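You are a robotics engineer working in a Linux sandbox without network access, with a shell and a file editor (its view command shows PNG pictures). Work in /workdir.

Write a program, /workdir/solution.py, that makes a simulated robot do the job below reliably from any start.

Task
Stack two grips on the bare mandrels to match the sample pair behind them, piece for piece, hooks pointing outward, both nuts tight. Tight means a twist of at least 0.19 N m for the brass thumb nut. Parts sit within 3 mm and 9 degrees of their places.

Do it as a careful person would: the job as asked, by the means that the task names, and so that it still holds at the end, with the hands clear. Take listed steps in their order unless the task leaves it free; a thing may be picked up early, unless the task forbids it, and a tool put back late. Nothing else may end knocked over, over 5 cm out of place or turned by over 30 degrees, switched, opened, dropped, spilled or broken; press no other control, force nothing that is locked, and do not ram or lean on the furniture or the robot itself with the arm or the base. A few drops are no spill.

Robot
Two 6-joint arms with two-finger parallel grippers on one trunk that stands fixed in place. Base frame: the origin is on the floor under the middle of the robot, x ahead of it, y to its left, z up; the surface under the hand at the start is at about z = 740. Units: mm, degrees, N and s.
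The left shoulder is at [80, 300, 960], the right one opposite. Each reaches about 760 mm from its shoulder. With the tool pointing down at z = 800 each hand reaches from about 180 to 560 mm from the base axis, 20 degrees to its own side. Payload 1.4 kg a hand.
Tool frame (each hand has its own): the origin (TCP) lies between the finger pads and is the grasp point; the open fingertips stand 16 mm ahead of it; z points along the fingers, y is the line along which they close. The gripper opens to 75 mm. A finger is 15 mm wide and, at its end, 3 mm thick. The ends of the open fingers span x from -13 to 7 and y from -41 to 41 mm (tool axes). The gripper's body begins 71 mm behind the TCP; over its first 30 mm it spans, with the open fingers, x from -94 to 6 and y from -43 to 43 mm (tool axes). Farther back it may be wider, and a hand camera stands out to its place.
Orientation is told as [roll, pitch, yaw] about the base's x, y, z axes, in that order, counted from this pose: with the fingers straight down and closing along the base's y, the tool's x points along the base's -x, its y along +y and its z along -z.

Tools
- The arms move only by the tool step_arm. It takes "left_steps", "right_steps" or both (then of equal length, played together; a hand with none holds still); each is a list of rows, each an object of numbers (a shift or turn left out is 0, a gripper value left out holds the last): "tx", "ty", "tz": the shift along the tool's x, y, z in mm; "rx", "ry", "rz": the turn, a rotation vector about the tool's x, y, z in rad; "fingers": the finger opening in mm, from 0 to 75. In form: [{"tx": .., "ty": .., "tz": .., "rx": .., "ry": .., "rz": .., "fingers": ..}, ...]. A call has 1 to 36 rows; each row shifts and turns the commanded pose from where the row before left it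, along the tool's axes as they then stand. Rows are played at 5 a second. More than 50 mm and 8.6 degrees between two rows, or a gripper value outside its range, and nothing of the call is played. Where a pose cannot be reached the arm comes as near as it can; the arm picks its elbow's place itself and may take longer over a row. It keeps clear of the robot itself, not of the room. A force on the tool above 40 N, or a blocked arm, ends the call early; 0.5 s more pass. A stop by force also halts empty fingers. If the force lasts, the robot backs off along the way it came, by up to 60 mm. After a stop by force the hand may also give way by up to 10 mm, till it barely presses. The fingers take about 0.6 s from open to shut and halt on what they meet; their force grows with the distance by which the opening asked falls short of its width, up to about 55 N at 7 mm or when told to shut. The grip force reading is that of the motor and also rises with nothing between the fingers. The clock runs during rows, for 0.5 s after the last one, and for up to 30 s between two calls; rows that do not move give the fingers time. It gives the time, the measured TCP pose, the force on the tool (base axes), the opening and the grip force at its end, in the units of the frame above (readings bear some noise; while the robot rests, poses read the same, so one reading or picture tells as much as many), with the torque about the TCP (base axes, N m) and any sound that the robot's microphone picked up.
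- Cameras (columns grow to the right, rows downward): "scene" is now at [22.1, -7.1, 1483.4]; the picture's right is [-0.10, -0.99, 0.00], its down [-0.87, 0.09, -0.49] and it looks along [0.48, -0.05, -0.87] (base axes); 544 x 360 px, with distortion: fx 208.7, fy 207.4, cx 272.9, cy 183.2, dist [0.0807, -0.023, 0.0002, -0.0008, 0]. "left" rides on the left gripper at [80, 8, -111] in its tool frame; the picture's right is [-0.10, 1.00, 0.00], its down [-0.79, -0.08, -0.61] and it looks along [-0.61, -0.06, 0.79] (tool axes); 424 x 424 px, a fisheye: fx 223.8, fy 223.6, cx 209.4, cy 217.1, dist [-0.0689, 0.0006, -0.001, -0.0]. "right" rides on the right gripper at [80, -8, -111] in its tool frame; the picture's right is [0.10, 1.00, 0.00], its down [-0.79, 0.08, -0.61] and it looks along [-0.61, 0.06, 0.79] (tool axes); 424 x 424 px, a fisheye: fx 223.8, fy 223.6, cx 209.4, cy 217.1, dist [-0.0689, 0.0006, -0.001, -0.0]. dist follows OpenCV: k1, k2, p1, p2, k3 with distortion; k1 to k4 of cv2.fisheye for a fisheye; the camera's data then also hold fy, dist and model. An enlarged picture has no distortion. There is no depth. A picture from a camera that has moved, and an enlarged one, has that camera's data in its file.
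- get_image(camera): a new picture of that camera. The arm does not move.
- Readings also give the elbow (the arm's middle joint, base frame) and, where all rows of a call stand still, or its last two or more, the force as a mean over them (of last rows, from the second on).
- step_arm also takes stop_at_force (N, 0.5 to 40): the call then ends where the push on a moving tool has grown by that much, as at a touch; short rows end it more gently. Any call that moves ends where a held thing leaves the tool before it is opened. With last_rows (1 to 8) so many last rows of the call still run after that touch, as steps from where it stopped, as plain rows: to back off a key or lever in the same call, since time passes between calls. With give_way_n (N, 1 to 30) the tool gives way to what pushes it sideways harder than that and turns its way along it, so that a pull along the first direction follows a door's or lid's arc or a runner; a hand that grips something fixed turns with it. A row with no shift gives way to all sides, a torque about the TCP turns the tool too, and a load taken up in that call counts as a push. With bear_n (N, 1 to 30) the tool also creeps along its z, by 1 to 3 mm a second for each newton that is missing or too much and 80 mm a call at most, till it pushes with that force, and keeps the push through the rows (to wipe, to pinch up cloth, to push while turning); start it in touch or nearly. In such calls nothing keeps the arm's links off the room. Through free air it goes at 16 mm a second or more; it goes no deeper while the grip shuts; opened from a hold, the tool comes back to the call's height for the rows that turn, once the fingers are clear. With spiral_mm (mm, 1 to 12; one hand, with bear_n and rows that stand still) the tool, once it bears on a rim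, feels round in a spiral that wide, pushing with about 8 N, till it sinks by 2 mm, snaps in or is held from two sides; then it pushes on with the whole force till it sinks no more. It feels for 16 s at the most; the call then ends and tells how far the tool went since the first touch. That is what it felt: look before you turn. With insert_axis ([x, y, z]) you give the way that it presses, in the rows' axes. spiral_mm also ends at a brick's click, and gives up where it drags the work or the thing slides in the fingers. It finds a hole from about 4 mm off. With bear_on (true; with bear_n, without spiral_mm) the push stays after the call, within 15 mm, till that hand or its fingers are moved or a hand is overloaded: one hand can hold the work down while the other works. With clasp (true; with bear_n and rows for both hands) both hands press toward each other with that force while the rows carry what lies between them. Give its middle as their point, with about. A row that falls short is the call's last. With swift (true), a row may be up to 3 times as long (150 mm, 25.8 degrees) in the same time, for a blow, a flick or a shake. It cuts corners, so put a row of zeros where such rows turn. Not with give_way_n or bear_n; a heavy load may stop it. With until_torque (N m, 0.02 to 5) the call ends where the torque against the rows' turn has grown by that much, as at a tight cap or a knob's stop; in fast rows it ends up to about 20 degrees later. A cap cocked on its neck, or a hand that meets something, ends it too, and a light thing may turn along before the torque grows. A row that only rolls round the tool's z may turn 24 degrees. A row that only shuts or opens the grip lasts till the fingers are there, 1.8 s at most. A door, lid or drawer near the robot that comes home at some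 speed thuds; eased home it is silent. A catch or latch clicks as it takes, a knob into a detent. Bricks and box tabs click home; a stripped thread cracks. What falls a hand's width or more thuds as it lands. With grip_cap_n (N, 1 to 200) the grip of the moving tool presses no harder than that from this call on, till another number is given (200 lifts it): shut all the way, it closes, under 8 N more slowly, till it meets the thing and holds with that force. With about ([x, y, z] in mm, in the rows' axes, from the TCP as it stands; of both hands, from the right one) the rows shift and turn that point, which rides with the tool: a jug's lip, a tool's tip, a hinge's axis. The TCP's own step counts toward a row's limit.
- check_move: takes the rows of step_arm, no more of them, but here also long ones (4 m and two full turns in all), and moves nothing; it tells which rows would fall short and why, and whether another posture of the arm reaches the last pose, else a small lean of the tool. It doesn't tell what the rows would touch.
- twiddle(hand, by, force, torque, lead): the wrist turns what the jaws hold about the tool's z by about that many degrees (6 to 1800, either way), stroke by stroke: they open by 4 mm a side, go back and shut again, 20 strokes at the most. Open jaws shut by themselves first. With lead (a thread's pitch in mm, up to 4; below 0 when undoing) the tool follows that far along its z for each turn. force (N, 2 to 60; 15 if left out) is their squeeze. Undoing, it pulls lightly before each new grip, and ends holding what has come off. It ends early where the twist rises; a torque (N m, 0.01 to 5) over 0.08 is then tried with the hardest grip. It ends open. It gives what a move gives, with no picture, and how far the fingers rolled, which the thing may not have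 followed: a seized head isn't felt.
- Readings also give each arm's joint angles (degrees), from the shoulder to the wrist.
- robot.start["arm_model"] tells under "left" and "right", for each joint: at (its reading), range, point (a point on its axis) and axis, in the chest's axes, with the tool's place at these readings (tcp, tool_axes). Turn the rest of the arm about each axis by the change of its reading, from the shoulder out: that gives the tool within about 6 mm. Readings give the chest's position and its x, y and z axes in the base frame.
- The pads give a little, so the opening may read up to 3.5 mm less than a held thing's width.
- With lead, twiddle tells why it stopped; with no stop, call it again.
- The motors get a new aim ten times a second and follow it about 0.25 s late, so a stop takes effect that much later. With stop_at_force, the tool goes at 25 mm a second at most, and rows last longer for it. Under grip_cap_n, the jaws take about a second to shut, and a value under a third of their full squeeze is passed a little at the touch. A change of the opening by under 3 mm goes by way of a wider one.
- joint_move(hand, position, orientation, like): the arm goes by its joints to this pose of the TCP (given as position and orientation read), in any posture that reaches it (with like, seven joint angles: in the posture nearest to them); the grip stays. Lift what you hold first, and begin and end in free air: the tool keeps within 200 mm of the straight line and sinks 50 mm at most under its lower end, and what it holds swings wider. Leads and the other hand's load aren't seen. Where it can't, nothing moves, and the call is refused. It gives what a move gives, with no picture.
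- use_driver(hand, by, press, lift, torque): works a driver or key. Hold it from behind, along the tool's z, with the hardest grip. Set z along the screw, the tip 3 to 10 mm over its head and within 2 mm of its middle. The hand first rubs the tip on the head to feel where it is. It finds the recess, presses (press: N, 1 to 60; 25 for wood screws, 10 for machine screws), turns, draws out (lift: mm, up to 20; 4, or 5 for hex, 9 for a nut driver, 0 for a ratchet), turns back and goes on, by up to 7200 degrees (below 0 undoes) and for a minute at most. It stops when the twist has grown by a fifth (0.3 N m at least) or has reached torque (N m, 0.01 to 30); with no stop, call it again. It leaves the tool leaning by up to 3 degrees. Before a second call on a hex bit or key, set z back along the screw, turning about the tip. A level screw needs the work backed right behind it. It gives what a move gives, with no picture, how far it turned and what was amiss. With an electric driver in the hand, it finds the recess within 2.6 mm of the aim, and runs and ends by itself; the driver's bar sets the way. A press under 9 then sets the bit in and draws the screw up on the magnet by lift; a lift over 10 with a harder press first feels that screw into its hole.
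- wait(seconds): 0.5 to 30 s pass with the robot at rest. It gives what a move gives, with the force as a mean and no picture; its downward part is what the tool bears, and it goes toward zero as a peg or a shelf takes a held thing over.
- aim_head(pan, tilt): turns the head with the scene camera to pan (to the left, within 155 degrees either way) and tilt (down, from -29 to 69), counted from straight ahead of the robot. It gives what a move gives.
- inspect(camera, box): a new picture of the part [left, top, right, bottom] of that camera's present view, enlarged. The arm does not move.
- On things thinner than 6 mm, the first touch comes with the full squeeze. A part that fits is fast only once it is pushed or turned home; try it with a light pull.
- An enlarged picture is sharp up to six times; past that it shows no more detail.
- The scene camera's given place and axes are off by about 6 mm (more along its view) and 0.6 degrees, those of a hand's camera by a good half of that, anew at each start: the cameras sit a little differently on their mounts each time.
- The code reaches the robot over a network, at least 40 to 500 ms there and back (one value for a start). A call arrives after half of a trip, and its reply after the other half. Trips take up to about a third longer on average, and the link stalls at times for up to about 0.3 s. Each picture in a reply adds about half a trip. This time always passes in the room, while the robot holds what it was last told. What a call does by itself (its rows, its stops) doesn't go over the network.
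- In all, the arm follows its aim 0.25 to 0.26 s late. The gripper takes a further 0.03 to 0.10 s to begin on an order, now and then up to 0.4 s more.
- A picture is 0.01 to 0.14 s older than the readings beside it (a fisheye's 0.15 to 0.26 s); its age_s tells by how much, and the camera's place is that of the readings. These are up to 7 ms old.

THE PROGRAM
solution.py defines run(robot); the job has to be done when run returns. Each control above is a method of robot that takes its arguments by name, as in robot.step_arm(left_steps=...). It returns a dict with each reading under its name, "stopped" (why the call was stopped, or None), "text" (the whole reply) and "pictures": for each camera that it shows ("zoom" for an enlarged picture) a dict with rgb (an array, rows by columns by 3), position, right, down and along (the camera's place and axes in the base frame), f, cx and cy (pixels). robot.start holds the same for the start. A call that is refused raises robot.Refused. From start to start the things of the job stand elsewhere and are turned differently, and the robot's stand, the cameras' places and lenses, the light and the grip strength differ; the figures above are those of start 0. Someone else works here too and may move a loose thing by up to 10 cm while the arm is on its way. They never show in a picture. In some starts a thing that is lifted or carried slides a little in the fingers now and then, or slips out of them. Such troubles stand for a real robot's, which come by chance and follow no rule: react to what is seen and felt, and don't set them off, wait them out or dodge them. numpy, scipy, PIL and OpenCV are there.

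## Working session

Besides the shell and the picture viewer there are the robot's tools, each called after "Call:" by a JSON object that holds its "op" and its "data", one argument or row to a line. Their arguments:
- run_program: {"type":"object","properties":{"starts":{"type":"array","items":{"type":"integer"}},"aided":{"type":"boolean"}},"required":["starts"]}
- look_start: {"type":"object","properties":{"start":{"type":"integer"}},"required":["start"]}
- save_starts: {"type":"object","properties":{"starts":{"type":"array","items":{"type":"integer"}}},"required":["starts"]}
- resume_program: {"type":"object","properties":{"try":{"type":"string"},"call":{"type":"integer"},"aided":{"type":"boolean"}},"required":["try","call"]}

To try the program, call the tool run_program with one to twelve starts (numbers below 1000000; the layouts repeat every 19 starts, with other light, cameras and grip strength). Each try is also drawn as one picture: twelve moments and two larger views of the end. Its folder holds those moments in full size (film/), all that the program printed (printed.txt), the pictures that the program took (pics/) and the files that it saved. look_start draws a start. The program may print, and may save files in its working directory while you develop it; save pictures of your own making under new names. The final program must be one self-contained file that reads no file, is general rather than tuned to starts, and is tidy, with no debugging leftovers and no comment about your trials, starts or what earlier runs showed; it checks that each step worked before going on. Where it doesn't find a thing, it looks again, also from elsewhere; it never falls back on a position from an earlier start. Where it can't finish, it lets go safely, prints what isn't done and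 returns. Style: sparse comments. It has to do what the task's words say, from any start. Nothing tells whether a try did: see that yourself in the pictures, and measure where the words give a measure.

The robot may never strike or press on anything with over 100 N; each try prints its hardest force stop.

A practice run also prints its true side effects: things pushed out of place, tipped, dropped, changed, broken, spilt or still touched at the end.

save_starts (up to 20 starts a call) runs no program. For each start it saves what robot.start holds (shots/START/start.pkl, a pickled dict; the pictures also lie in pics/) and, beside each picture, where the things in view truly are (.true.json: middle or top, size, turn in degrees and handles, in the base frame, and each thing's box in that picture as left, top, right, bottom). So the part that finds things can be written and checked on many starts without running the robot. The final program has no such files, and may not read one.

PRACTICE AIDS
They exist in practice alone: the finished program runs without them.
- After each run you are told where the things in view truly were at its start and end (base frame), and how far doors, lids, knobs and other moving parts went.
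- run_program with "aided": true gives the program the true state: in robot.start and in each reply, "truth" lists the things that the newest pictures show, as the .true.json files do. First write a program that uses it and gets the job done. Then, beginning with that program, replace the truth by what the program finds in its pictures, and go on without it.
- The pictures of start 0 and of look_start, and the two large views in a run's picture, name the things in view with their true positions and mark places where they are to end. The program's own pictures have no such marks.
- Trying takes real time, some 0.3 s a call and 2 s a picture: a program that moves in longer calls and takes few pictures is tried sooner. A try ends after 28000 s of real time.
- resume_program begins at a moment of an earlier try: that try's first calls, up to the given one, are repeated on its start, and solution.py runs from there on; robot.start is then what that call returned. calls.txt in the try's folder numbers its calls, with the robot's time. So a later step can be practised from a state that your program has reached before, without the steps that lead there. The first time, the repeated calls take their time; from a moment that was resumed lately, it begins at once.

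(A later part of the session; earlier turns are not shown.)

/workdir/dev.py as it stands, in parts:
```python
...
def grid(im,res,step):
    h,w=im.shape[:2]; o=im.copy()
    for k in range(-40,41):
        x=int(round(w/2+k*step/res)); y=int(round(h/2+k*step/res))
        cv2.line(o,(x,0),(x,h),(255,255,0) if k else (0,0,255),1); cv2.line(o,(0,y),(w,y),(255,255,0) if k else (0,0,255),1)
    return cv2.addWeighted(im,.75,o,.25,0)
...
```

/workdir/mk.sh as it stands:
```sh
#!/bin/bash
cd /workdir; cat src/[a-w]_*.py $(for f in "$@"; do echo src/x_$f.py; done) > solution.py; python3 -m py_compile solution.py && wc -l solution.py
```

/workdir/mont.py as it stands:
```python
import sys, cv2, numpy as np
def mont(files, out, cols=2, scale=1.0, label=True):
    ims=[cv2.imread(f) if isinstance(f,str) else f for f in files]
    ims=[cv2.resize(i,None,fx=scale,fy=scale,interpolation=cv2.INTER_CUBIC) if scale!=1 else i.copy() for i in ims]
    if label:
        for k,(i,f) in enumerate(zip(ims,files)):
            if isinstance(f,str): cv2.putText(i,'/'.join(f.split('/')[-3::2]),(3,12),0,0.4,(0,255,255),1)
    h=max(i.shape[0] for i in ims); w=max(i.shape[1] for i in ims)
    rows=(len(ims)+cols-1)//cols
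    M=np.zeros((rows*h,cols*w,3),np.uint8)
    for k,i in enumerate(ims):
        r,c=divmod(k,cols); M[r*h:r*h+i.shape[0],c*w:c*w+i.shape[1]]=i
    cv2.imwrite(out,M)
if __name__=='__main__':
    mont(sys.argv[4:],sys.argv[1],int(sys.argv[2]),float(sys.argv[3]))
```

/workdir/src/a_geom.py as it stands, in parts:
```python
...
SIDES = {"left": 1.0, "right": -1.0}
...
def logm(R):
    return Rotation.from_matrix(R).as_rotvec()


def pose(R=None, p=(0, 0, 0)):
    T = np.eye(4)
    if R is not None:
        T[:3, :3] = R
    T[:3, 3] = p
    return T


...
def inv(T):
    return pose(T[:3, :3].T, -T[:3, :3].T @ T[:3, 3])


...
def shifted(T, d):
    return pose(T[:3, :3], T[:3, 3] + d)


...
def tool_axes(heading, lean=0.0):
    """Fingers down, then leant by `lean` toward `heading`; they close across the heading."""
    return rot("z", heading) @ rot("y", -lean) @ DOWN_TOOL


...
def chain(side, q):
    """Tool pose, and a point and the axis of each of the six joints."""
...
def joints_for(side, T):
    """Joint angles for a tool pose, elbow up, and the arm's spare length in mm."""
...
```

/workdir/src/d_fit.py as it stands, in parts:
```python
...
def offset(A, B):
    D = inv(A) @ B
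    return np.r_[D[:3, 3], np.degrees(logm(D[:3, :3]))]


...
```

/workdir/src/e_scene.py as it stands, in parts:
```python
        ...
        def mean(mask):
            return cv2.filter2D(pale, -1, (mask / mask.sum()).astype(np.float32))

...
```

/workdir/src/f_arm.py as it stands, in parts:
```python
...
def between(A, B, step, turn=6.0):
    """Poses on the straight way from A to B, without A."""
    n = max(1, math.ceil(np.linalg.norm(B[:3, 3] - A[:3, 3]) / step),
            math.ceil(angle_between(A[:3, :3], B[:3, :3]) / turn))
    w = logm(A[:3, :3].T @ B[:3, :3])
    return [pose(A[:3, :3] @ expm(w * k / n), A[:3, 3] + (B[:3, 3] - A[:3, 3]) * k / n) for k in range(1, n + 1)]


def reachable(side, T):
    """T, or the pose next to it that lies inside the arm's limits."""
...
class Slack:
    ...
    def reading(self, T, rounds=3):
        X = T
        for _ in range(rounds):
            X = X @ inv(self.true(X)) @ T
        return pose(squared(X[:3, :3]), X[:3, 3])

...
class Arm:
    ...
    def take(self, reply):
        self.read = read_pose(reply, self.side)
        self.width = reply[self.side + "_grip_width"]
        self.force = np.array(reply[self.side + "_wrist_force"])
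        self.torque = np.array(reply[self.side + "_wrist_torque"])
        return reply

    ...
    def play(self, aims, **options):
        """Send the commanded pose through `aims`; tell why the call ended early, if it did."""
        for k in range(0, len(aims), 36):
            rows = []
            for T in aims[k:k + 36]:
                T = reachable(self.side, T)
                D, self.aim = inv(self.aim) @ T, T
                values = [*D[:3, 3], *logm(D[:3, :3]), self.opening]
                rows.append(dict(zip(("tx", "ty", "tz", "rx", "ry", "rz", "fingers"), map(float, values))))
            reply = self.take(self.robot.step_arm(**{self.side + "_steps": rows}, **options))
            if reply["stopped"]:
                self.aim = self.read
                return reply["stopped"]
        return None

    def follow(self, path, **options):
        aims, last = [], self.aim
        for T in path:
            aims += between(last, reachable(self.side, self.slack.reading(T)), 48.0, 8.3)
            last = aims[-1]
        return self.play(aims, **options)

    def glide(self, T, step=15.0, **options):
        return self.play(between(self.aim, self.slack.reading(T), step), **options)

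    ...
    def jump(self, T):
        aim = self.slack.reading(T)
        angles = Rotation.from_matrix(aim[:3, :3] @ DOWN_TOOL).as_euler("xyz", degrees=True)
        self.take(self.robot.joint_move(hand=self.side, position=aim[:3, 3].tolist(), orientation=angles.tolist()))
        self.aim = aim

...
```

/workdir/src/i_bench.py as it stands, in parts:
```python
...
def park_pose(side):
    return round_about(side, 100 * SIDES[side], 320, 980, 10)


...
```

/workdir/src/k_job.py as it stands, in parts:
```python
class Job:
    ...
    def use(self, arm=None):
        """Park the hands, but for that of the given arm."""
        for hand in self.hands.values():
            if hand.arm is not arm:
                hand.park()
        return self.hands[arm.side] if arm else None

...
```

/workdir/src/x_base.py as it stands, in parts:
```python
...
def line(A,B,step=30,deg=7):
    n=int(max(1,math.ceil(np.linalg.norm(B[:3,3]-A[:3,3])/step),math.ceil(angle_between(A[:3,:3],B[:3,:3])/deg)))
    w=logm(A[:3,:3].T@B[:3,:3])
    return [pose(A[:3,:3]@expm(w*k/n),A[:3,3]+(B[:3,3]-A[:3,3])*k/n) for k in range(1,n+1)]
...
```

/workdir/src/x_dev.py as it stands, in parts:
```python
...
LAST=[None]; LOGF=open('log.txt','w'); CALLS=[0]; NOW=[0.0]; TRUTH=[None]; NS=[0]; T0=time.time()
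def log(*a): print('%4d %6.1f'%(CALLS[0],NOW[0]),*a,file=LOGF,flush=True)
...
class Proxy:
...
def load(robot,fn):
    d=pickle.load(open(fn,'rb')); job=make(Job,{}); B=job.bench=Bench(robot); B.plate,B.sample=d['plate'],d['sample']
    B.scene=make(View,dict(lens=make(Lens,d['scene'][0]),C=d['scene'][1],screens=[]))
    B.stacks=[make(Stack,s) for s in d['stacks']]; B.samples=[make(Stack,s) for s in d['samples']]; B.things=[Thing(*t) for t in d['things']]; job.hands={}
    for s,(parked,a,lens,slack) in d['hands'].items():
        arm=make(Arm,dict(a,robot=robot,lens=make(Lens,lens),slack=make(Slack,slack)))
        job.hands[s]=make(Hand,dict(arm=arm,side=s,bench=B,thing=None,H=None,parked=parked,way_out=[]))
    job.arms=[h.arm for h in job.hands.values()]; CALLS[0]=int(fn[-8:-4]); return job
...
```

```bash
cd /workdir && grep TQ runs/021_start0/log.txt | tail -30 | awk '{print $6, $7, $8,$9,$10,$11}' | tr -s ' ' | sed 's/M \[//; s/\].*//' | awk '{printf "%s:%s ", $1,$NF}'; echo; grep -v "play\|held\|fixture\|TQ\|^[a-z]" runs/021_start5/log.txt | cut -c1-150 | head -60; grep -B6 "not between" runs/021_start5/log.txt | cut -c1-150; python3 mont.py v/a.png 4 0.75 runs/021_start0/d0041.jpg runs/021_start0/d0043.jpg runs/021_start0/d0023.jpg runs/021_start3/d0017.jpg;  python3 mont.py v/b.png 2 1 runs/021_start3/film/0[4-7]*
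```

```text
9.3:37. 9.9:27. 11.4:31. 12.2:33. 12.4:42. 12.5:66. 13.0:67. 13.8:66. 14.9:71. 15.8:65. 17.3:62. 18.3:61. 19.7:58. 21.1:42. 22.6:38. 23.6:49. 24.5:40. 26.0:28. 26.9:42. 27.9:34. 28.7:42. 29.4:55. 30.2:49. 30.8:59. 31.5:60. 32.4:62. 33.1:68. 33.9:81. 35.0:74. 36.0:78. 
  14    7.5 SURVEY 17 [('dark long block', 544, -234, 62), ('pale short block', 274, 0, 58), ('red ring', 514, -394, 56), ('steel ferrule', 386, 67, 5
  27   62.6 STEP real 61 [0, 0]
  27   62.6 PICK right brass nut [ 593.5 -369.3] -0 (0, 25, 3.5, 0) 10 way (array([ 0.,  0., 12.]), array([ 0. ,  0. , 36.3]))
  29   68.5    see brass nut True 0.58 off [-5.2  4.7  2.7 -0.2  0.2 -0. ] -> [-4.4  3.2  0.1] d0007
  32   71.5    see brass nut True 0.58 off [-1.5  2.5  2.2 -0.2  0.8 -0. ] -> [-1.2  2.8  0. ] d0008
  40   82.0 THREAD brass nut right
  50   94.2    sink from [  0.5   0.8   1.3   0.1   0.4 149.9]
  55  101.9    sunk False [ -2.1   3.8  -3.7   2.8  -1.4 149.9]
  65  111.1    sink from [ -1.7   1.8   6.2   0.8  -0.7 149.9]
  70  118.8    sunk False [ -3.1   3.9  -2.8   3.2  -2.2 149.8]
  81  129.6    sink from [  0.7  -0.2  -1.   -0.2   0.2 165.1]
  86  137.4    sunk False [ -1.1   0.6  -2.7   2.8  -1.5 165. ]
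  96  146.9    sink from [ -2.7  -1.4   3.    0.3  -0.2 165.3]
 101  155.0    sunk False [ -4.8  -0.6  -2.8   3.1  -2.4 165. ]
 111  164.5    sink from [ -0.1  -0.1  -1.9  -0.    0.8 165.2]
 112  166.7    sunk True [ -2.1  -0.7 -11.2   0.8   0.3 165.2]
 112  166.7    let go [491.6 -62.9 888.8]
 115  171.3    piece ('brass', 'nut') 0.0 0.62 len 104 [-0.2 -0.9  0.   0.   0.1 -0.2] d0045
 115  171.3    threaded True
 115  171.3 STEP real 177 [0, 1]
 115  171.3 SCREW right right (25, 100, -40)
 119  177.1    piece ('brass', 'nut') -0.4 0.68 len 93 [ 0.3 -0.5 -0.4 -0.   0.2 -0.2] d0047
 139  225.6    piece ('brass', 'nut') -0.6 0.63 len 84 [ 0.6  0.1 -0.6 -0.   0.2 -0.1] d0048
 143  232.4 TROUBLE the nut is not between the fingers
 143  232.4    let go [490.7 -61.1 898. ]
 152  242.3 SURVEY 16 [('pale pommel', 611, 60, 100), ('black ring', 550, 59, 100), ('dark long block', 544, -234, 63), ('pale short block', 274, 0, 5
 152  242.3 STEP real 248 [0, 1]
 152  242.3 SCREW right right (25, 100, -40)
 156  266.0    piece ('brass', 'nut') 0.5 0.66 len 94 [-0.1 -0.5  0.5 -0.   0.1 -0.1] d0050
 175  314.3    piece ('brass', 'nut') -0.6 0.63 len 73 [ 0.6 -0.  -0.6 -0.   0.1  0. ] d0051
 194  364.3    piece ('brass', 'nut') -0.8 0.63 len 72 [ 0.6 -0.  -0.8 -0.   0.1  0.1] d0052
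 214  413.7    piece ('brass', 'nut') -0.4 0.63 len 67 [ 0.4 -0.1 -0.4 -0.   0.1  0. ] d0053
 234  463.5    piece ('brass', 'nut') -0.7 0.62 len 65 [ 0.4 -0.1 -0.7 -0.   0.1 -0.1] d0054
 253  517.4    !! None stopped in row 14 (right hand): the torque grew by the amount asked; the commanded pose is now the measured one
 259  527.1 t: 527.1
 301  573.4 STEP real 496 [0, 1]
 301  573.4 DRAG right brass nut [ 784.6 -348.   760.4] [ 714.6 -348.   760.4]
 303  580.2    see brass nut True 0.61 off [-7.3  3.1  2.7 -0.2  0.1  0. ] -> [-6.4  2.6  0. ] d0055
 308  591.3 STEP real 508 [0, 1]
 308  591.3 PICK right brass nut [ 721.5 -345.1] -0 (0, 44, 3.5, 0) 10 way (array([-11.6,   0. ,  12. ]), array([-36.2,   0.2,  37.5]))
 310  597.1    see brass nut False 0.36 off [28.4  3.  10.3 -0.2  1.   0. ] -> [0. 0. 0.] d0056
 310  597.1 TROUBLE the brass nut is not where it was
 310  597.1    let go [ 692.  -345.6  780.3]
 318  605.7 SURVEY 16 [('pale pommel', 611, 60, 100), ('black ring', 550, 59, 100), ('dark long block', 544, -234, 62), ('pale short block', 274, 0, 5
 318  605.7 STEP real 544 [0, 1]
 318  605.7 DRAG right brass nut [ 782.3 -347.9  760.4] [ 712.3 -347.9  760.4]
 320  635.4    see brass nut True 0.63 off [-6.8  4.   1.3 -0.2  0.2  0. ] -> [-5.9  3.4  0. ] d0057
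 324  645.5 STEP real 557 [0, 1]
 324  645.5 PICK right brass nut [ 719.8 -344.2] -0 (345, 44, 3.5, 0) 10 way (array([-11.2,   3. ,  12. ]), array([-34.9,   9.5,  37.5]))
 326  651.8    see brass nut False 0.30 off [30.1  9.9  9.8 -0.1  0.2  0. ] -> [0. 0. 0.] d0058
 326  651.8 TROUBLE the brass nut is not where it was
 326  651.8    let go [ 691.9 -340.1  781.1]
 334  660.4 SURVEY 16 [('pale pommel', 611, 60, 100), ('black ring', 550, 59, 100), ('dark long block', 544, -234, 63), ('pale short block', 274, 0, 5
 334  660.4 STEP real 592 [0, 1]
 334  660.4 DRAG right brass nut [ 774.5 -350.   763. ] [ 704.5 -350.   763. ]
 336  691.2    see brass nut True 0.67 off [-5.9  8.   0.1 -0.2  0.1 -0. ] -> [-5.5  6.4  0. ] d0059
 340  701.4 STEP real 608 [0, 1]
 340  701.4 PICK right brass nut [ 710.4 -339.9] -0 (15, 44, 3.5, 0) 10 way (array([-11.2,  -3. ,  12. ]), array([-35. ,  -9.2,  37.5]))
 342  706.3    see brass nut True 0.69 off [ 8.3  3.1  0.5 -0.3  0.2  0. ] -> [ 7.2  2.7 -0. ] d0060
 345  709.9    see brass nut True 0.57 off [-0.3  0.5 -0.3 -0.4 -0.1 -0. ] -> [-0.4  0.4  0. ] d0061
 138  225.6       play r 18 T [493.1 -69.2 907. ] lag [-0.2  0.9 -3.6] [-0.3  0.   0. ] F [-6.7 -2.6 -2. ] Mz -0.05 w 42.0
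 139  225.6    piece ('brass', 'nut') -0.6 0.63 len 84 [ 0.6  0.1 -0.6 -0.   0.2 -0.1] d0048
 140  227.1       play r 1 T [494.2 -71.  906.8] lag [ 0.8 -0.  -7.4] [-0.3  0.  -0.1] F [0.9 0.4 0.1] Mz -0.04 w 42.0
 141  228.2       play r 1 T [492.6 -71.5 907.8] lag [  0.1  -1.4 -10.2] [-0.6  0.3 -0.1] F [-0.6 -0.2 -1.5] Mz -0.01 w 42.0
 142  229.2       play r 1 T [493.4 -68.9 914. ] lag [ 0.3 -0.3 -6.7] [-0.5  0.   0.1] F [7.8 1.6 1.7] Mz -0.02 w 42.0
 143  232.4       play r 1 T [492.1 -70.3 918. ] lag [-1.  -1.6 -2.7] [-0.2  0.3 -0. ] F [-2.8 -1.1 -0.3] Mz 0.01 w 0.1
 143  232.4 TROUBLE the nut is not between the fingers
```

View /workdir/v/a.png

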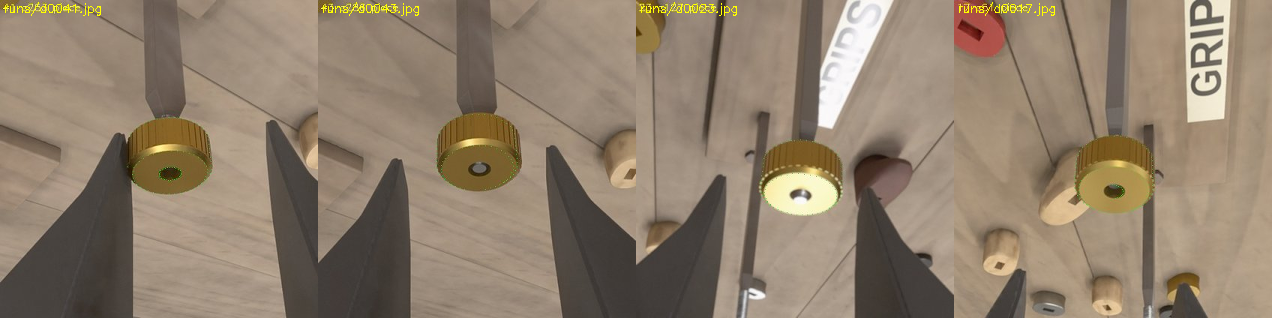

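View /workdir/v/b.png

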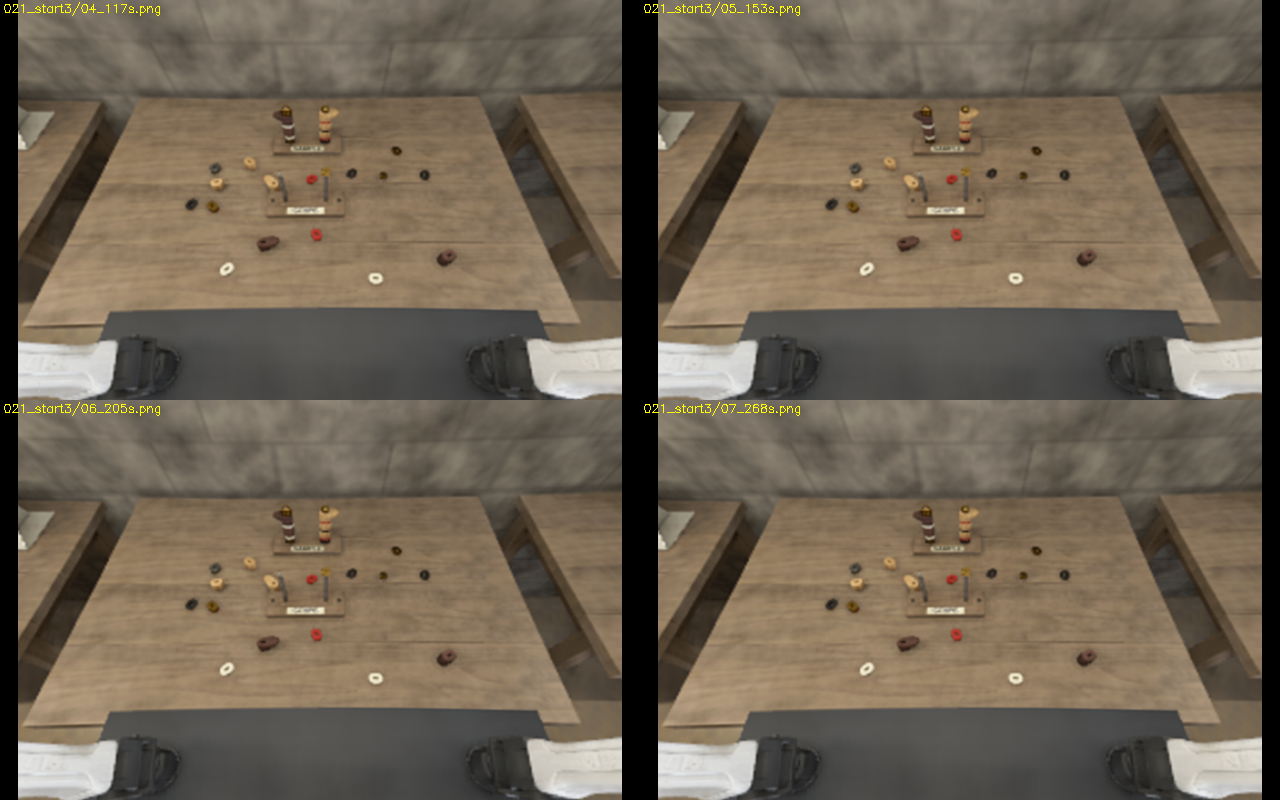

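```bash
cd /workdir && cat > src/x_fric.py <<'EOF'
def run(robot):
    robot=Proxy(robot); A={s:Arm(robot,s) for s in SIDES}; out=[]
    for s in SIDES: A[s].jump(park_pose(s))
    rng=np.random.default_rng(int(abs(robot.start['right_position'][1])*10))
    R=A['right']; R.opening=42
    for hd,z in ((85,980),(95,980),(100,970),(105,965)):
        R.jump(pose(tool_axes(60,30),(470,-40,990)))
        T=pose(tool_axes(hd,30),(485,-30,z)); R.glide(T); log('STRETCH',joints_for('right',R.aim),joints_for('right',R.read)[0],LAST[0]['right_joint angles'],LAST[0]['text'][-200:])
        if R.lag>15: robot.get_image(camera='scene')
    R.jump(park_pose('right'))
    for s,g in SIDES.items():
        arm=A[s]
        for p,hd,ln in (((470,g*130,960),-g*90,30),((400,g*250,850),-g*10,20),((640,g*330,850),0,40)):
            T0=pose(tool_axes(hd,ln),p); arm.jump(shifted(T0,[-60,0,60])); arm.glide(T0); arm.jump(T0)
            for k in range(36):
                a,r=arm.aim,arm.read; size=rng.choice([1,2.5,5,12]); d=rng.normal(0,1,3)*size*rng.choice([[1,1,1],[.2,.2,1]]); d-=(a-T0)[:3,3]*.25*(size>4)
                step=rng.choice([3,6,12]); aims=between(a,shifted(a,d),step); arm.play(aims)
                out.append((s,a,r,arm.aim,arm.read,len(aims),LAST[0][s+'_joint angles']))
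                if k%6==5:
                    a,r=arm.aim,arm.read; arm.play([a]*3); out.append((s,a,r,arm.aim,arm.read,0,LAST[0][s+'_joint angles']))
            arm.glide(shifted(T0,[-60,0,60]))
        arm.jump(park_pose(s))
    pickle.dump(out,open('fric.pkl','wb'))
EOF
./mk.sh dev fric
```

```text
1981 solution.py
```

Call:
{"op": "run_program", "data": {
  "starts": [3,4],
  "aided": true
}}

```text
start 3: the program crashed; ended at 10 s after 6 calls; force stops 0; side effects: none; picture: runs/022_start3/film.png
truly, at the start (base frame, mm): brass ferrule middle [480.0, 327.0, 748.0], turned -134.0 degrees; black horn ring middle [598.0, -328.0, 744.0], turned -4.0 degrees; white bone ring middle [287.0, 253.0, 744.0], turned -46.0 degrees; dark grip block middle [311.0, -324.0, 760.0], turned -66.0 degrees; white bone ring middle [260.0, -137.0, 744.0], turned -91.0 degrees; black horn ring middle [491.0, 394.0, 744.0], turned 149.0 degrees; dark hooked pommel middle [355.0, 148.0, 756.0], turned -78.0 degrees; brass end ring middle [702.0, -253.0, 744.0], turned 25.0 degrees; steel ferrule middle [626.0, 348.0, 748.0], turned -33.0 degrees; red resin ring middle [386.0, 17.0, 744.0], turned 23.0 degrees; pale grip block middle [557.0, 325.0, 754.0], turned 101.0 degrees; black horn ring middle [607.0, -96.0, 744.0], turned -43.0 degrees; pale grip block middle [640.0, 235.0, 754.0], turned 53.0 degrees; red resin ring middle [585.0, 34.0, 744.0], turned -46.0 degrees; pale hooked pommel middle [559.0, 158.0, 756.0], turned 43.0 degrees; brass thumb nut middle [508.0, -199.0, 746.0], turned -52.0 degrees
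truly, at the end (base frame, mm): brass ferrule middle [480.0, 327.0, 748.0], turned -134.0 degrees; black horn ring middle [598.0, -328.0, 744.0], turned -4.0 degrees; white bone ring middle [287.0, 253.0, 744.0], turned -46.0 degrees; dark grip block middle [311.0, -324.0, 760.0], turned -66.0 degrees; white bone ring middle [260.0, -137.0, 744.0], turned -91.0 degrees; black horn ring middle [491.0, 394.0, 744.0], turned 149.0 degrees; dark hooked pommel middle [355.0, 148.0, 756.0], turned -78.0 degrees; brass end ring middle [702.0, -253.0, 744.0], turned 25.0 degrees; steel ferrule middle [626.0, 348.0, 748.0], turned -33.0 degrees; red resin ring middle [386.0, 17.0, 744.0], turned 23.0 degrees; pale grip block middle [557.0, 325.0, 754.0], turned 101.0 degrees; black horn ring middle [607.0, -96.0, 744.0], turned -43.0 degrees; pale grip block middle [640.0, 235.0, 754.0], turned 53.0 degrees; red resin ring middle [585.0, 34.0, 744.0], turned -46.0 degrees; pale hooked pommel middle [559.0, 158.0, 756.0], turned 43.0 degrees; brass thumb nut middle [508.0, -199.0, 746.0], turned -52.0 degrees
Traceback (most recent call last):
  File "solution.py", line 1966, in run
    T=pose(tool_axes(hd,30),(485,-30,z)); R.glide(T); log('STRETCH',joints_for('right',R.aim),joints_for('right',R.read)[0],LAST[0]['right_joint angles'],LAST[0]['text'][-200:])
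                                          ~~~~~~~^^^
  File "solution.py", line 903, in glide
    return self.play(between(self.aim, self.slack.reading(T), step), **options)
           ~~~~~~~~~^^^^^^^^^^^^^^^^^^^^^^^^^^^^^^^^^^^^^^^^^^^^^^^^^^^^^^^^^^^
  File "solution.py", line 1899, in g
    r=f(self,*a,**k)
  File "solution.py", line 889, in play
    reply = self.take(self.robot.step_arm(**{self.side + "_steps": rows}, **options))
                      ~~~~~~~~~~~~~~~~~~~^^^^^^^^^^^^^^^^^^^^^^^^^^^^^^^^^^^^^^^^^^^
  File "solution.py", line 1890, in g
    CALLS[0]+=1; r=f(**k); NOW[0]=r.get('t',NOW[0]); TRUTH[0]=r.get('truth') or TRUTH[0]
                   ~^^^^^
Refused: row 6 steps farther than a row can; nothing moved

start 4: the program crashed; ended at 9 s after 6 calls; force stops 0; side effects: none; picture: runs/022_start4/film.png
truly, at the start (base frame, mm): brass ferrule middle [641.0, 139.0, 748.0], turned -162.0 degrees; black horn ring middle [597.0, -72.0, 744.0], turned -33.0 degrees; white bone ring middle [486.0, 277.0, 744.0], turned 124.0 degrees; dark grip block middle [548.0, -264.0, 760.0], turned -50.0 degrees; white bone ring middle [417.0, -9.0, 744.0], turned -11.0 degrees; black horn ring middle [570.0, 146.0, 744.0], turned -118.0 degrees; dark hooked pommel middle [357.0, 146.0, 756.0], turned 148.0 degrees; brass end ring middle [501.0, -97.0, 744.0], turned 175.0 degrees; steel ferrule middle [615.0, 507.0, 748.0], turned -14.0 degrees; red resin ring middle [550.0, 71.0, 744.0], turned -175.0 degrees; pale grip block middle [397.0, 307.0, 754.0], turned -20.0 degrees; black horn ring middle [630.0, -145.0, 744.0], turned 124.0 degrees; pale grip block middle [438.0, 199.0, 754.0], turned 3.0 degrees; red resin ring middle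 [336.0, -338.0, 744.0], turned 112.0 degrees; pale hooked pommel middle [626.0, 241.0, 756.0], turned 60.0 degrees; brass thumb nut middle [538.0, -345.0, 746.0], turned -71.0 degrees
truly, at the end (base frame, mm): brass ferrule middle [641.0, 139.0, 748.0], turned -162.0 degrees; black horn ring middle [597.0, -72.0, 744.0], turned -33.0 degrees; white bone ring middle [486.0, 277.0, 744.0], turned 124.0 degrees; dark grip block middle [548.0, -264.0, 760.0], turned -50.0 degrees; white bone ring middle [417.0, -9.0, 744.0], turned -11.0 degrees; black horn ring middle [570.0, 146.0, 744.0], turned -118.0 degrees; dark hooked pommel middle [357.0, 146.0, 756.0], turned 148.0 degrees; brass end ring middle [501.0, -97.0, 744.0], turned 175.0 degrees; steel ferrule middle [615.0, 507.0, 748.0], turned -14.0 degrees; red resin ring middle [550.0, 71.0, 744.0], turned -175.0 degrees; pale grip block middle [397.0, 307.0, 754.0], turned -20.0 degrees; black horn ring middle [630.0, -145.0, 744.0], turned 124.0 degrees; pale grip block middle [438.0, 199.0, 754.0], turned 3.0 degrees; red resin ring middle [336.0, -338.0, 744.0], turned 112.0 degrees; pale hooked pommel middle [626.0, 241.0, 756.0], turned 60.0 degrees; brass thumb nut middle [538.0, -345.0, 746.0], turned -71.0 degrees
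Traceback (most recent call last):
  File "solution.py", line 1966, in run
    T=pose(tool_axes(hd,30),(485,-30,z)); R.glide(T); log('STRETCH',joints_for('right',R.aim),joints_for('right',R.read)[0],LAST[0]['right_joint angles'],LAST[0]['text'][-200:])
                                          ~~~~~~~^^^
  File "solution.py", line 903, in glide
    return self.play(between(self.aim, self.slack.reading(T), step), **options)
           ~~~~~~~~~^^^^^^^^^^^^^^^^^^^^^^^^^^^^^^^^^^^^^^^^^^^^^^^^^^^^^^^^^^^
  File "solution.py", line 1899, in g
    r=f(self,*a,**k)
  File "solution.py", line 889, in play
    reply = self.take(self.robot.step_arm(**{self.side + "_steps": rows}, **options))
                      ~~~~~~~~~~~~~~~~~~~^^^^^^^^^^^^^^^^^^^^^^^^^^^^^^^^^^^^^^^^^^^
  File "solution.py", line 1890, in g
    CALLS[0]+=1; r=f(**k); NOW[0]=r.get('t',NOW[0]); TRUTH[0]=r.get('truth') or TRUTH[0]
                   ~^^^^^
Refused: row 6 steps farther than a row can; nothing moved
```

```bash
cd /workdir && python3 - <<'EOF'
def sub(fn,a,b,n=1):
    s=open(fn).read(); assert s.count(a)>=1,(fn,a); open(fn,'w').write(s.replace(a,b) if n==0 else s.replace(a,b,n))
sub('src/f_arm.py','''        for k in range(0, len(aims), 36):
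            rows = []
            for T in aims[k:k + 36]:
                T = reachable(self.side, T)
                D, self.aim = inv(self.aim) @ T, T
                values = [*D[:3, 3], *logm(D[:3, :3]), self.opening]
                rows.append(dict(zip(("tx", "ty", "tz", "rx", "ry", "rz", "fingers"), map(float, values))))
            reply = self.take(self.robot.step_arm(**{self.side + "_steps": rows}, **options))
''','''        rows = []
        for goal in aims:
            for T in between(self.aim, reachable(self.side, goal), 48.0, 8.3):
                D, self.aim = inv(self.aim) @ T, T
                values = [*D[:3, 3], *logm(D[:3, :3]), self.opening]
                rows.append(dict(zip(("tx", "ty", "tz", "rx", "ry", "rz", "fingers"), map(float, values))))
        for k in range(0, len(rows), 36):
            reply = self.take(self.robot.step_arm(**{self.side + "_steps": rows[k:k + 36]}, **options))
''')
sub('src/f_arm.py','''        aims, last = [], self.aim
        for T in path:
            aims += between(last, reachable(self.side, self.slack.reading(T)), 48.0, 8.3)
            last = aims[-1]
        return self.play(aims, **options)
''','''        return self.play([self.slack.reading(T) for T in path], **options)
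''')
sub('src/x_fric.py','((85,980),(95,980),(100,970),(105,965))','((85,960),(95,955),(100,950),(105,945))')
sub('src/x_fric.py','(470,-40,990)','(470,-40,960)')
EOF
cat > k22.py <<'EOF'
from dev import *
for hd,z in ((60,960),(85,960),(95,955),(100,950),(105,945)):
    T=pose(tool_axes(hd,30),(485,-30,z)); print(joints_for('right',T), offset(T,reachable('right',T)))
EOF
python3 k22.py; ./mk.sh dev fric
```

```text
(array([ 29.85,  37.23,  61.52,  54.72,  75.46, -26.7 ]), 44.17121016640067) [0. 0. 0. 0. 0. 0.]
(array([ 28.13,  45.5 ,  46.47,  70.52,  65.25, -53.  ]), 20.87945027260355) [0. 0. 0. 0. 0. 0.]
(array([ 27.69,  51.01,  37.32,  79.12,  62.53, -64.23]), 10.86526977231955) [0. 0. 0. 0. 0. 0.]
(array([ 27.53,  54.41,  31.99,  83.73,  61.53, -69.96]), 6.515367076284008) [0. 0. 0. 0. 0. 0.]
(array([ 27.42,  59.33,  23.58,  90.02,  60.77, -75.74]), 1.8930503902851115) [ -3.   -12.28   0.21   2.55  -0.65  -1.47]
1977 solution.py
```

Call:
{"op": "run_program", "data": {
  "starts": [3],
  "aided": true
}}

```text
start 3: the program ran to its end; ended at 381 s after 291 calls; force stops 0; side effects: none; picture: runs/023_start3/film.png
truly, at the start (base frame, mm): brass ferrule middle [480.0, 327.0, 748.0], turned -134.0 degrees; black horn ring middle [598.0, -328.0, 744.0], turned -4.0 degrees; white bone ring middle [287.0, 253.0, 744.0], turned -46.0 degrees; dark grip block middle [311.0, -324.0, 760.0], turned -66.0 degrees; white bone ring middle [260.0, -137.0, 744.0], turned -91.0 degrees; black horn ring middle [491.0, 394.0, 744.0], turned 149.0 degrees; dark hooked pommel middle [355.0, 148.0, 756.0], turned -78.0 degrees; brass end ring middle [702.0, -253.0, 744.0], turned 25.0 degrees; steel ferrule middle [626.0, 348.0, 748.0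], turned -33.0 degrees; red resin ring middle [386.0, 17.0, 744.0], turned 23.0 degrees; pale grip block middle [557.0, 325.0, 754.0], turned 101.0 degrees; black horn ring middle [607.0, -96.0, 744.0], turned -43.0 degrees; pale grip block middle [640.0, 235.0, 754.0], turned 53.0 degrees; red resin ring middle [585.0, 34.0, 744.0], turned -46.0 degrees; pale hooked pommel middle [559.0, 158.0, 756.0], turned 43.0 degrees; brass thumb nut middle [508.0, -199.0, 746.0], turned -52.0 degrees
truly, at the end (base frame, mm): brass ferrule middle [480.0, 327.0, 748.0], turned -134.0 degrees; black horn ring middle [598.0, -328.0, 744.0], turned -4.0 degrees; white bone ring middle [287.0, 253.0, 744.0], turned -46.0 degrees; dark grip block middle [311.0, -324.0, 760.0], turned -66.0 degrees; white bone ring middle [260.0, -137.0, 744.0], turned -91.0 degrees; black horn ring middle [491.0, 394.0, 744.0], turned 149.0 degrees; dark hooked pommel middle [355.0, 148.0, 756.0], turned -78.0 degrees; brass end ring middle [702.0, -253.0, 744.0], turned 25.0 degrees; steel ferrule middle [626.0, 348.0, 748.0], turned -33.0 degrees; red resin ring middle [386.0, 17.0, 744.0], turned 23.0 degrees; pale grip block middle [557.0, 325.0, 754.0], turned 101.0 degrees; black horn ring middle [607.0, -96.0, 744.0], turned -43.0 degrees; pale grip block middle [640.0, 235.0, 754.0], turned 53.0 degrees; red resin ring middle [585.0, 34.0, 744.0], turned -46.0 degrees; pale hooked pommel middle [559.0, 158.0, 756.0], turned 43.0 degrees; brass thumb nut middle [508.0, -199.0, 746.0], turned -52.0 degrees
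```

```bash
cd /workdir && grep -a "STRETCH" runs/023_start3/log.txt | cut -c1-220; cat > k23.py <<'EOF'
from dev import *
import matplotlib; matplotlib.use('Agg'); import matplotlib.pyplot as plt
out=pickle.load(open('runs/023_start3/fric.pkl','rb'))
Q=np.array([[joints_for(o[0],T)[0] for T in o[1:5]] for o in out]); N=np.array([o[5] for o in out])
fig,ax=plt.subplots(6,5,figsize=(15,11))
for g in range(6):
    q=Q[g*42:g*42+42]; n=N[g*42:g*42+42]
    for j in range(5):
        pre=q[:,1,j]-q[:,2,j]; post=q[:,3,j]-q[:,2,j]
        ax[g,j].scatter(pre,post,c=np.where(n==0,'r',np.where(n==1,'b','g')),s=10); ax[g,j].set_xlim(-2.5,2.5); ax[g,j].set_ylim(-1.2,1.2); ax[g,j].grid()
plt.tight_layout(); plt.savefig('v/a.png',dpi=75)
EOF
python3 k23.py
```

```text
   4    8.1 STRETCH (array([ 28.1,  45.5,  46.5,  70.5,  65.2, -53. ]), 20.87945027260338) [ 28.4  45.1  47.8  69.7  65.6 -52.6] [28.4, 45.0, 0.0, 47.8, 69.7, 65.6, -52.6] 1146.9]
   6   11.3 STRETCH (array([ 27.7,  51. ,  37.3,  79.1,  62.5, -64.2]), 10.86526977231955) [ 27.8  49.3  40.   76.5  62.7 -63.9] [27.8, 49.4, 0.0, 39.9, 76.6, 62.7, -63.9]  1132.2]
   8   15.2 STRETCH (array([ 27.5,  54.4,  32. ,  83.7,  61.5, -70. ]), 6.515367076284008) [ 27.8  52.7  33.9  74.3  61.6 -69.9] [27.8, 53.1, 0.0, 33.2, 74.7, 61.6, -70.0]  1121.2]
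  11   19.4 STRETCH (array([ 27.4,  59.3,  23.6,  87. ,  60.8, -75.7]), 1.8930503902851115) [ 27.7  60.   21.3  75.1  60.9 -75.5] [27.7, 59.9, 0.0, 21.4, 75.1, 60.9, -75.6] , 1092.9]Traceback (most recent call last):
  File "/workdir/k23.py", line 2, in <module>
    import matplotlib; matplotlib.use('Agg'); import matplotlib.pyplot as plt
    ^^^^^^^^^^^^^^^^^
ModuleNotFoundError: No module named 'matplotlib'
```

```bash
cd /workdir && ls runs/023_start3/pics | head; sed -n 1,12p runs/023_start3/log.txt | cut -c1-140 | grep -a play; cat >> mont.py <<'EOF'
def scatter(fn,panels,cols,xl,yl,w=240,h=170):
    import numpy as np, cv2
    rows=-(-len(panels)//cols); im=np.full((rows*h,cols*w,3),255,np.uint8)
    for k,(x,y,c,t) in enumerate(panels):
        o=im[k//cols*h:(k//cols+1)*h,k%cols*w:(k%cols+1)*w]; cv2.rectangle(o,(0,0),(w-1,h-1),(0,0,0),1)
        X=lambda v:int((v-xl[0])/(xl[1]-xl[0])*w); Y=lambda v:int(h-(v-yl[0])/(yl[1]-yl[0])*h)
        cv2.line(o,(X(0),0),(X(0),h),(200,200,200)); cv2.line(o,(0,Y(0)),(w,Y(0)),(200,200,200))
        for a,b,cc in zip(x,y,c): cv2.circle(o,(X(np.clip(a,*xl)),Y(np.clip(b,*yl))),2,[(0,0,255),(255,0,0),(0,160,0)][int(cc)],-1)
        cv2.putText(o,t,(3,12),0,.4,(0,0,0))
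    cv2.imwrite(fn,im)
EOF
cat > k23.py <<'EOF'
from dev import *
from mont import scatter
out=pickle.load(open('runs/023_start3/fric.pkl','rb'))
Q=np.array([[joints_for(o[0],T)[0] for T in o[1:5]] for o in out]); N=np.array([o[5] for o in out]); P=[]
for g in range(6):
    q=Q[g*42:g*42+42]; n=N[g*42:g*42+42]
    for j in range(5): P.append((q[:,1,j]-q[:,2,j],q[:,3,j]-q[:,2,j],np.minimum(n,2),'g%d j%d'%(g,j+1)))
scatter('v/a.png',P,5,(-2,2),(-1.2,1.2),220,130)
EOF
python3 k23.py
```

```text
000_left.json
000_left.png
000_right.json
000_right.png
000_scene.json
000_scene.png
011_scene.json
011_scene.png
014_scene.json
014_scene.png
   4    8.1       play r 5 T [483.5 -29.4 957.5] lag [-1.5  0.6 -2.5] [-0.3  0.  -0.2] F [-8.2 -3.8 -3.9] Mz -0.05 w 42.3
   6   11.3       play r 6 T [487.1 -28.5 957.7] lag [2.1 1.5 2.7] [ 0.6 -1.3 -0.2] F [-10.1  -4.1  -3.7] Mz -0.06 w 42.3
```

View /workdir/v/a.png

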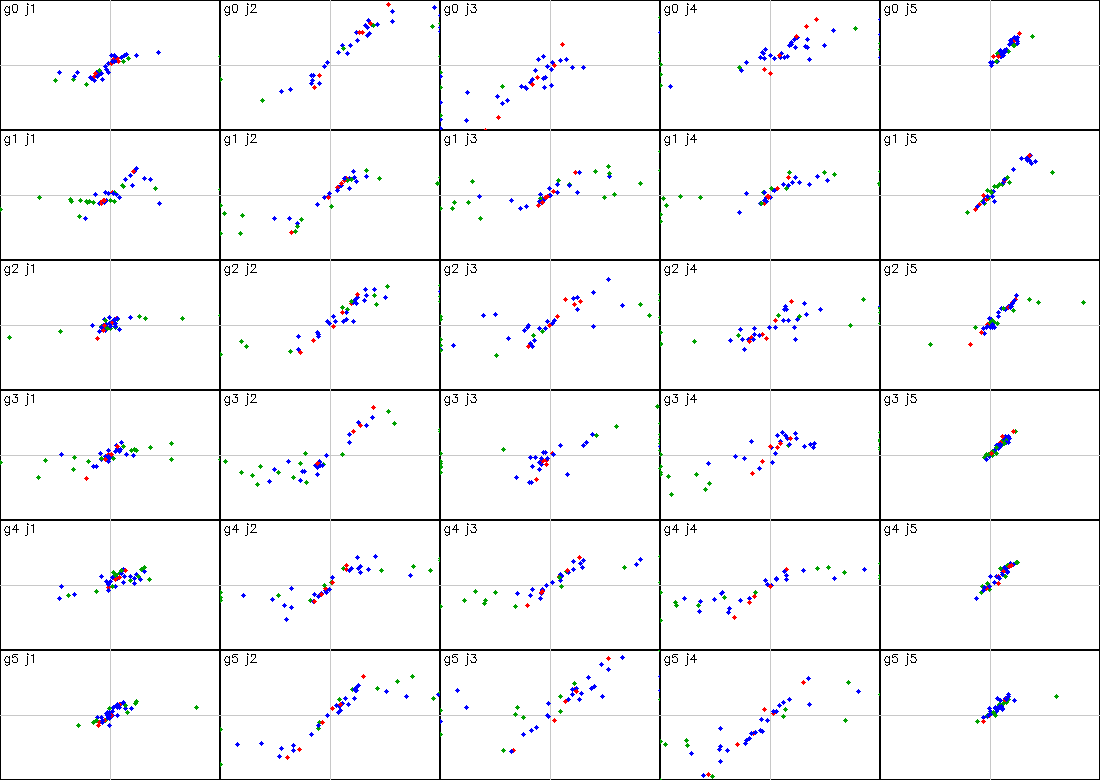

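```bash
cd /workdir && cat >> k23.py <<'EOF'
for g in list(range(6))+[None]:
    q=Q if g is None else Q[g*42:g*42+42]; s=''
    for j in range(5):
        d=q[:,3,j]-q[:,1,j]; post=q[:,3,j]-q[:,2,j]; up=post[d>.25]; dn=post[d<-.25]
        s+=' | '+' '.join('%5.2f(%.2f)'%(a.mean(),a.std()) if len(a) else '     -     ' for a in (up,dn))
    print(g,s)
# cartesian residual of predictors
for name in ('const','zero','band'):
  for lo,hi in ((0,2),(2,6),(6,99)):
    E=[]
    for o,q in zip(out,Q):
        if o[5]==0 or not lo<np.linalg.norm((o[3]-o[1])[:3,3])<hi: continue
        if name=='const': p=q[2]+q[1]-q[0]
        elif name=='zero': p=q[2]
        else: p=q[2]+np.clip(q[1]-q[2],[-.17,-.4,-.3,-.35,-.2,-.3],[.17,.55,.4,.35,.45,.3])
        E.append((chain(o[0],p)[0]-o[4])[:3,3])
    print(name,lo,hi,len(E),np.sqrt(np.mean(np.square(E),0)))
EOF
python3 k23.py 2>&1 | grep -v Warn; python3 -c "
import cv2,numpy as np
a=[cv2.resize(cv2.imread('runs/023_start3/pics/%s_scene.png'%n)[40:260,220:520],None,fx=2,fy=2,interpolation=cv2.INTER_CUBIC) for n in ('011','014')]; cv2.imwrite('v/a.png',np.hstack(a))"
```

```text
0  | -0.21(0.06)  0.19(0.03) | -0.47(0.14)  0.72(0.25) | -0.52(0.41)  0.12(0.42) | -0.01(0.22)  0.42(0.22) |      -           -     
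1  | -0.11(0.07)  0.16(0.17) | -0.46(0.17)  0.27(0.06) | -0.15(0.18)  0.32(0.25) | -0.17(0.18)  0.29(0.09) |      -       0.42(0.00)
2  | -0.12(0.09)  0.10(0.10) | -0.36(0.12)  0.50(0.19) | -0.16(0.25)  0.29(0.18) | -0.24(0.10)  0.16(0.19) | -0.36(0.00)  0.41(0.00)
3  | -0.15(0.13)  0.05(0.09) | -0.26(0.16)  0.57(0.14) | -0.12(0.13)  0.26(0.30) | -0.27(0.26)  0.22(0.09) |      -           -     
4  | -0.10(0.14)  0.16(0.09) | -0.24(0.10)  0.34(0.11) | -0.24(0.10)  0.34(0.15) | -0.33(0.15)  0.25(0.09) |      -           -     
5  | -0.20(0.00)  0.13(0.05) | -0.57(0.21)  0.46(0.13) |  0.04(0.22)  0.61(0.38) | -0.63(0.29)  0.25(0.25) |      -       0.35(0.00)
None  | -0.14(0.11)  0.12(0.11) | -0.36(0.19)  0.47(0.22) | -0.22(0.32)  0.31(0.33) | -0.28(0.28)  0.26(0.19) | -0.36(0.00)  0.40(0.03)
const 0 2 71 [0.57 0.59 0.87]
const 2 6 65 [1.35 0.9  2.56]
const 6 99 80 [1.68 1.16 3.63]
zero 0 2 71 [0.99 0.95 2.93]
zero 2 6 65 [1.16 0.88 2.66]
zero 6 99 80 [1.37 1.24 2.9 ]
band 0 2 71 [0.57 0.59 0.85]
band 2 6 65 [0.79 0.77 1.22]
band 6 99 80 [0.89 0.76 1.31]
```

View /workdir/v/a.png

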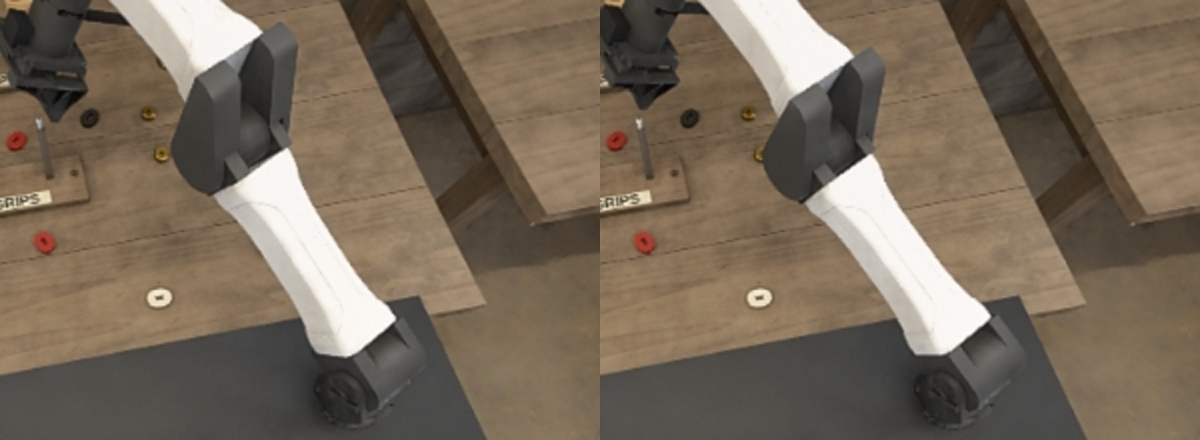

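```bash
cd /workdir && cat > src/x_wrist.py <<'EOF'
def run(robot):
    robot=Proxy(robot); A={s:Arm(robot,s) for s in SIDES}
    for s in SIDES: A[s].jump(park_pose(s))
    def go(arm,q0,q1):
        n=int(np.abs(q1-q0).max()/6)+1; return arm.play([chain(arm.side,q0+(q1-q0)*k/n)[0] for k in range(1,n+1)])
    for s,q2,q3,L5,L6 in (('right',0,75,(50,60,70,80,100,110,120,130),(-105,-70,-35,0,35,70,105)),('right',40,35,(60,90,120),(-70,0,70)),('left',0,75,(60,120),(-70,0,70))):
        arm=A[s]; q=np.array([0,q2,q3,60,90,0.]); arm.jump(chain(s,q)[0]); print(s,q2,q3,L6)
        for i,q5 in enumerate(L5):
            row=[]
            for q6 in L6[::1-2*(i%2)]:
                a=np.array([0,q2,q3,62,q5,q6]); go(arm,q,a); b=a+[0,0,0,24,0,0]; stop=go(arm,a,b); row.append('%5.1f%s'%(LAST[0][s+'_joint angles'][4],'!' if stop else ' ')); q=b
                if stop: arm.jump(chain(s,a)[0]); q=a
            print(q5,*row[::1-2*(i%2)])
        go(arm,q,np.array([0,q2,q3,60,90,0.])); arm.jump(park_pose(s))
EOF
./mk.sh dev wrist
```

```text
1968 solution.py
```

Call:
{"op": "run_program", "data": {
  "starts": [3],
  "aided": true
}}

```text
start 3: the program ran to its end; ended at 334 s after 153 calls; force stops 0; side effects: none; picture: runs/024_start3/film.png
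truly, at the start (base frame, mm): brass ferrule middle [480.0, 327.0, 748.0], turned -134.0 degrees; black horn ring middle [598.0, -328.0, 744.0], turned -4.0 degrees; white bone ring middle [287.0, 253.0, 744.0], turned -46.0 degrees; dark grip block middle [311.0, -324.0, 760.0], turned -66.0 degrees; white bone ring middle [260.0, -137.0, 744.0], turned -91.0 degrees; black horn ring middle [491.0, 394.0, 744.0], turned 149.0 degrees; dark hooked pommel middle [355.0, 148.0, 756.0], turned -78.0 degrees; brass end ring middle [702.0, -253.0, 744.0], turned 25.0 degrees; steel ferrule middle [626.0, 348.0, 748.0], turned -33.0 degrees; red resin ring middle [386.0, 17.0, 744.0], turned 23.0 degrees; pale grip block middle [557.0, 325.0, 754.0], turned 101.0 degrees; black horn ring middle [607.0, -96.0, 744.0], turned -43.0 degrees; pale grip block middle [640.0, 235.0, 754.0], turned 53.0 degrees; red resin ring middle [585.0, 34.0, 744.0], turned -46.0 degrees; pale hooked pommel middle [559.0, 158.0, 756.0], turned 43.0 degrees; brass thumb nut middle [508.0, -199.0, 746.0], turned -52.0 degrees
truly, at the end (base frame, mm): brass ferrule middle [480.0, 327.0, 748.0], turned -134.0 degrees; black horn ring middle [598.0, -328.0, 744.0], turned -4.0 degrees; white bone ring middle [287.0, 253.0, 744.0], turned -46.0 degrees; dark grip block middle [311.0, -324.0, 760.0], turned -66.0 degrees; white bone ring middle [260.0, -137.0, 744.0], turned -91.0 degrees; black horn ring middle [491.0, 394.0, 744.0], turned 149.0 degrees; dark hooked pommel middle [355.0, 148.0, 756.0], turned -78.0 degrees; brass end ring middle [702.0, -253.0, 744.0], turned 25.0 degrees; steel ferrule middle [626.0, 348.0, 748.0], turned -33.0 degrees; red resin ring middle [386.0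, 17.0, 744.0], turned 23.0 degrees; pale grip block middle [557.0, 325.0, 754.0], turned 101.0 degrees; black horn ring middle [607.0, -96.0, 744.0], turned -43.0 degrees; pale grip block middle [640.0, 235.0, 754.0], turned 53.0 degrees; red resin ring middle [585.0, 34.0, 744.0], turned -46.0 degrees; pale hooked pommel middle [559.0, 158.0, 756.0], turned 43.0 degrees; brass thumb nut middle [508.0, -199.0, 746.0], turned -52.0 degrees
right 0 75 (-105, -70, -35, 0, 35, 70, 105)
50  86.1   86.1   85.3   85.9   85.8   85.9   85.5 
60  86.1   85.9   85.6   86.1   85.6   85.6   86.0 
70  85.6   85.5   86.0   85.3   86.0   85.6   85.9 
80  85.8   85.8   85.9   85.4   85.9   85.4   85.8 
100  85.6   85.6   85.2   85.5   85.2   85.6   85.5 
110  85.4   85.5   85.5   85.5   85.4   85.4   85.4 
120  85.3   85.3   85.3   85.3   85.4   85.2   85.3 
130  85.1   85.1   85.1   85.1   85.1   85.1   85.1 
right 40 35 (-70, 0, 70)
60  78.5   78.3   78.5 
90  77.6   77.5   78.3 
120  77.5   77.6   78.7 
left 0 75 (-70, 0, 70)
60  85.2   85.4   85.6 
120  85.6   85.7   85.8
```

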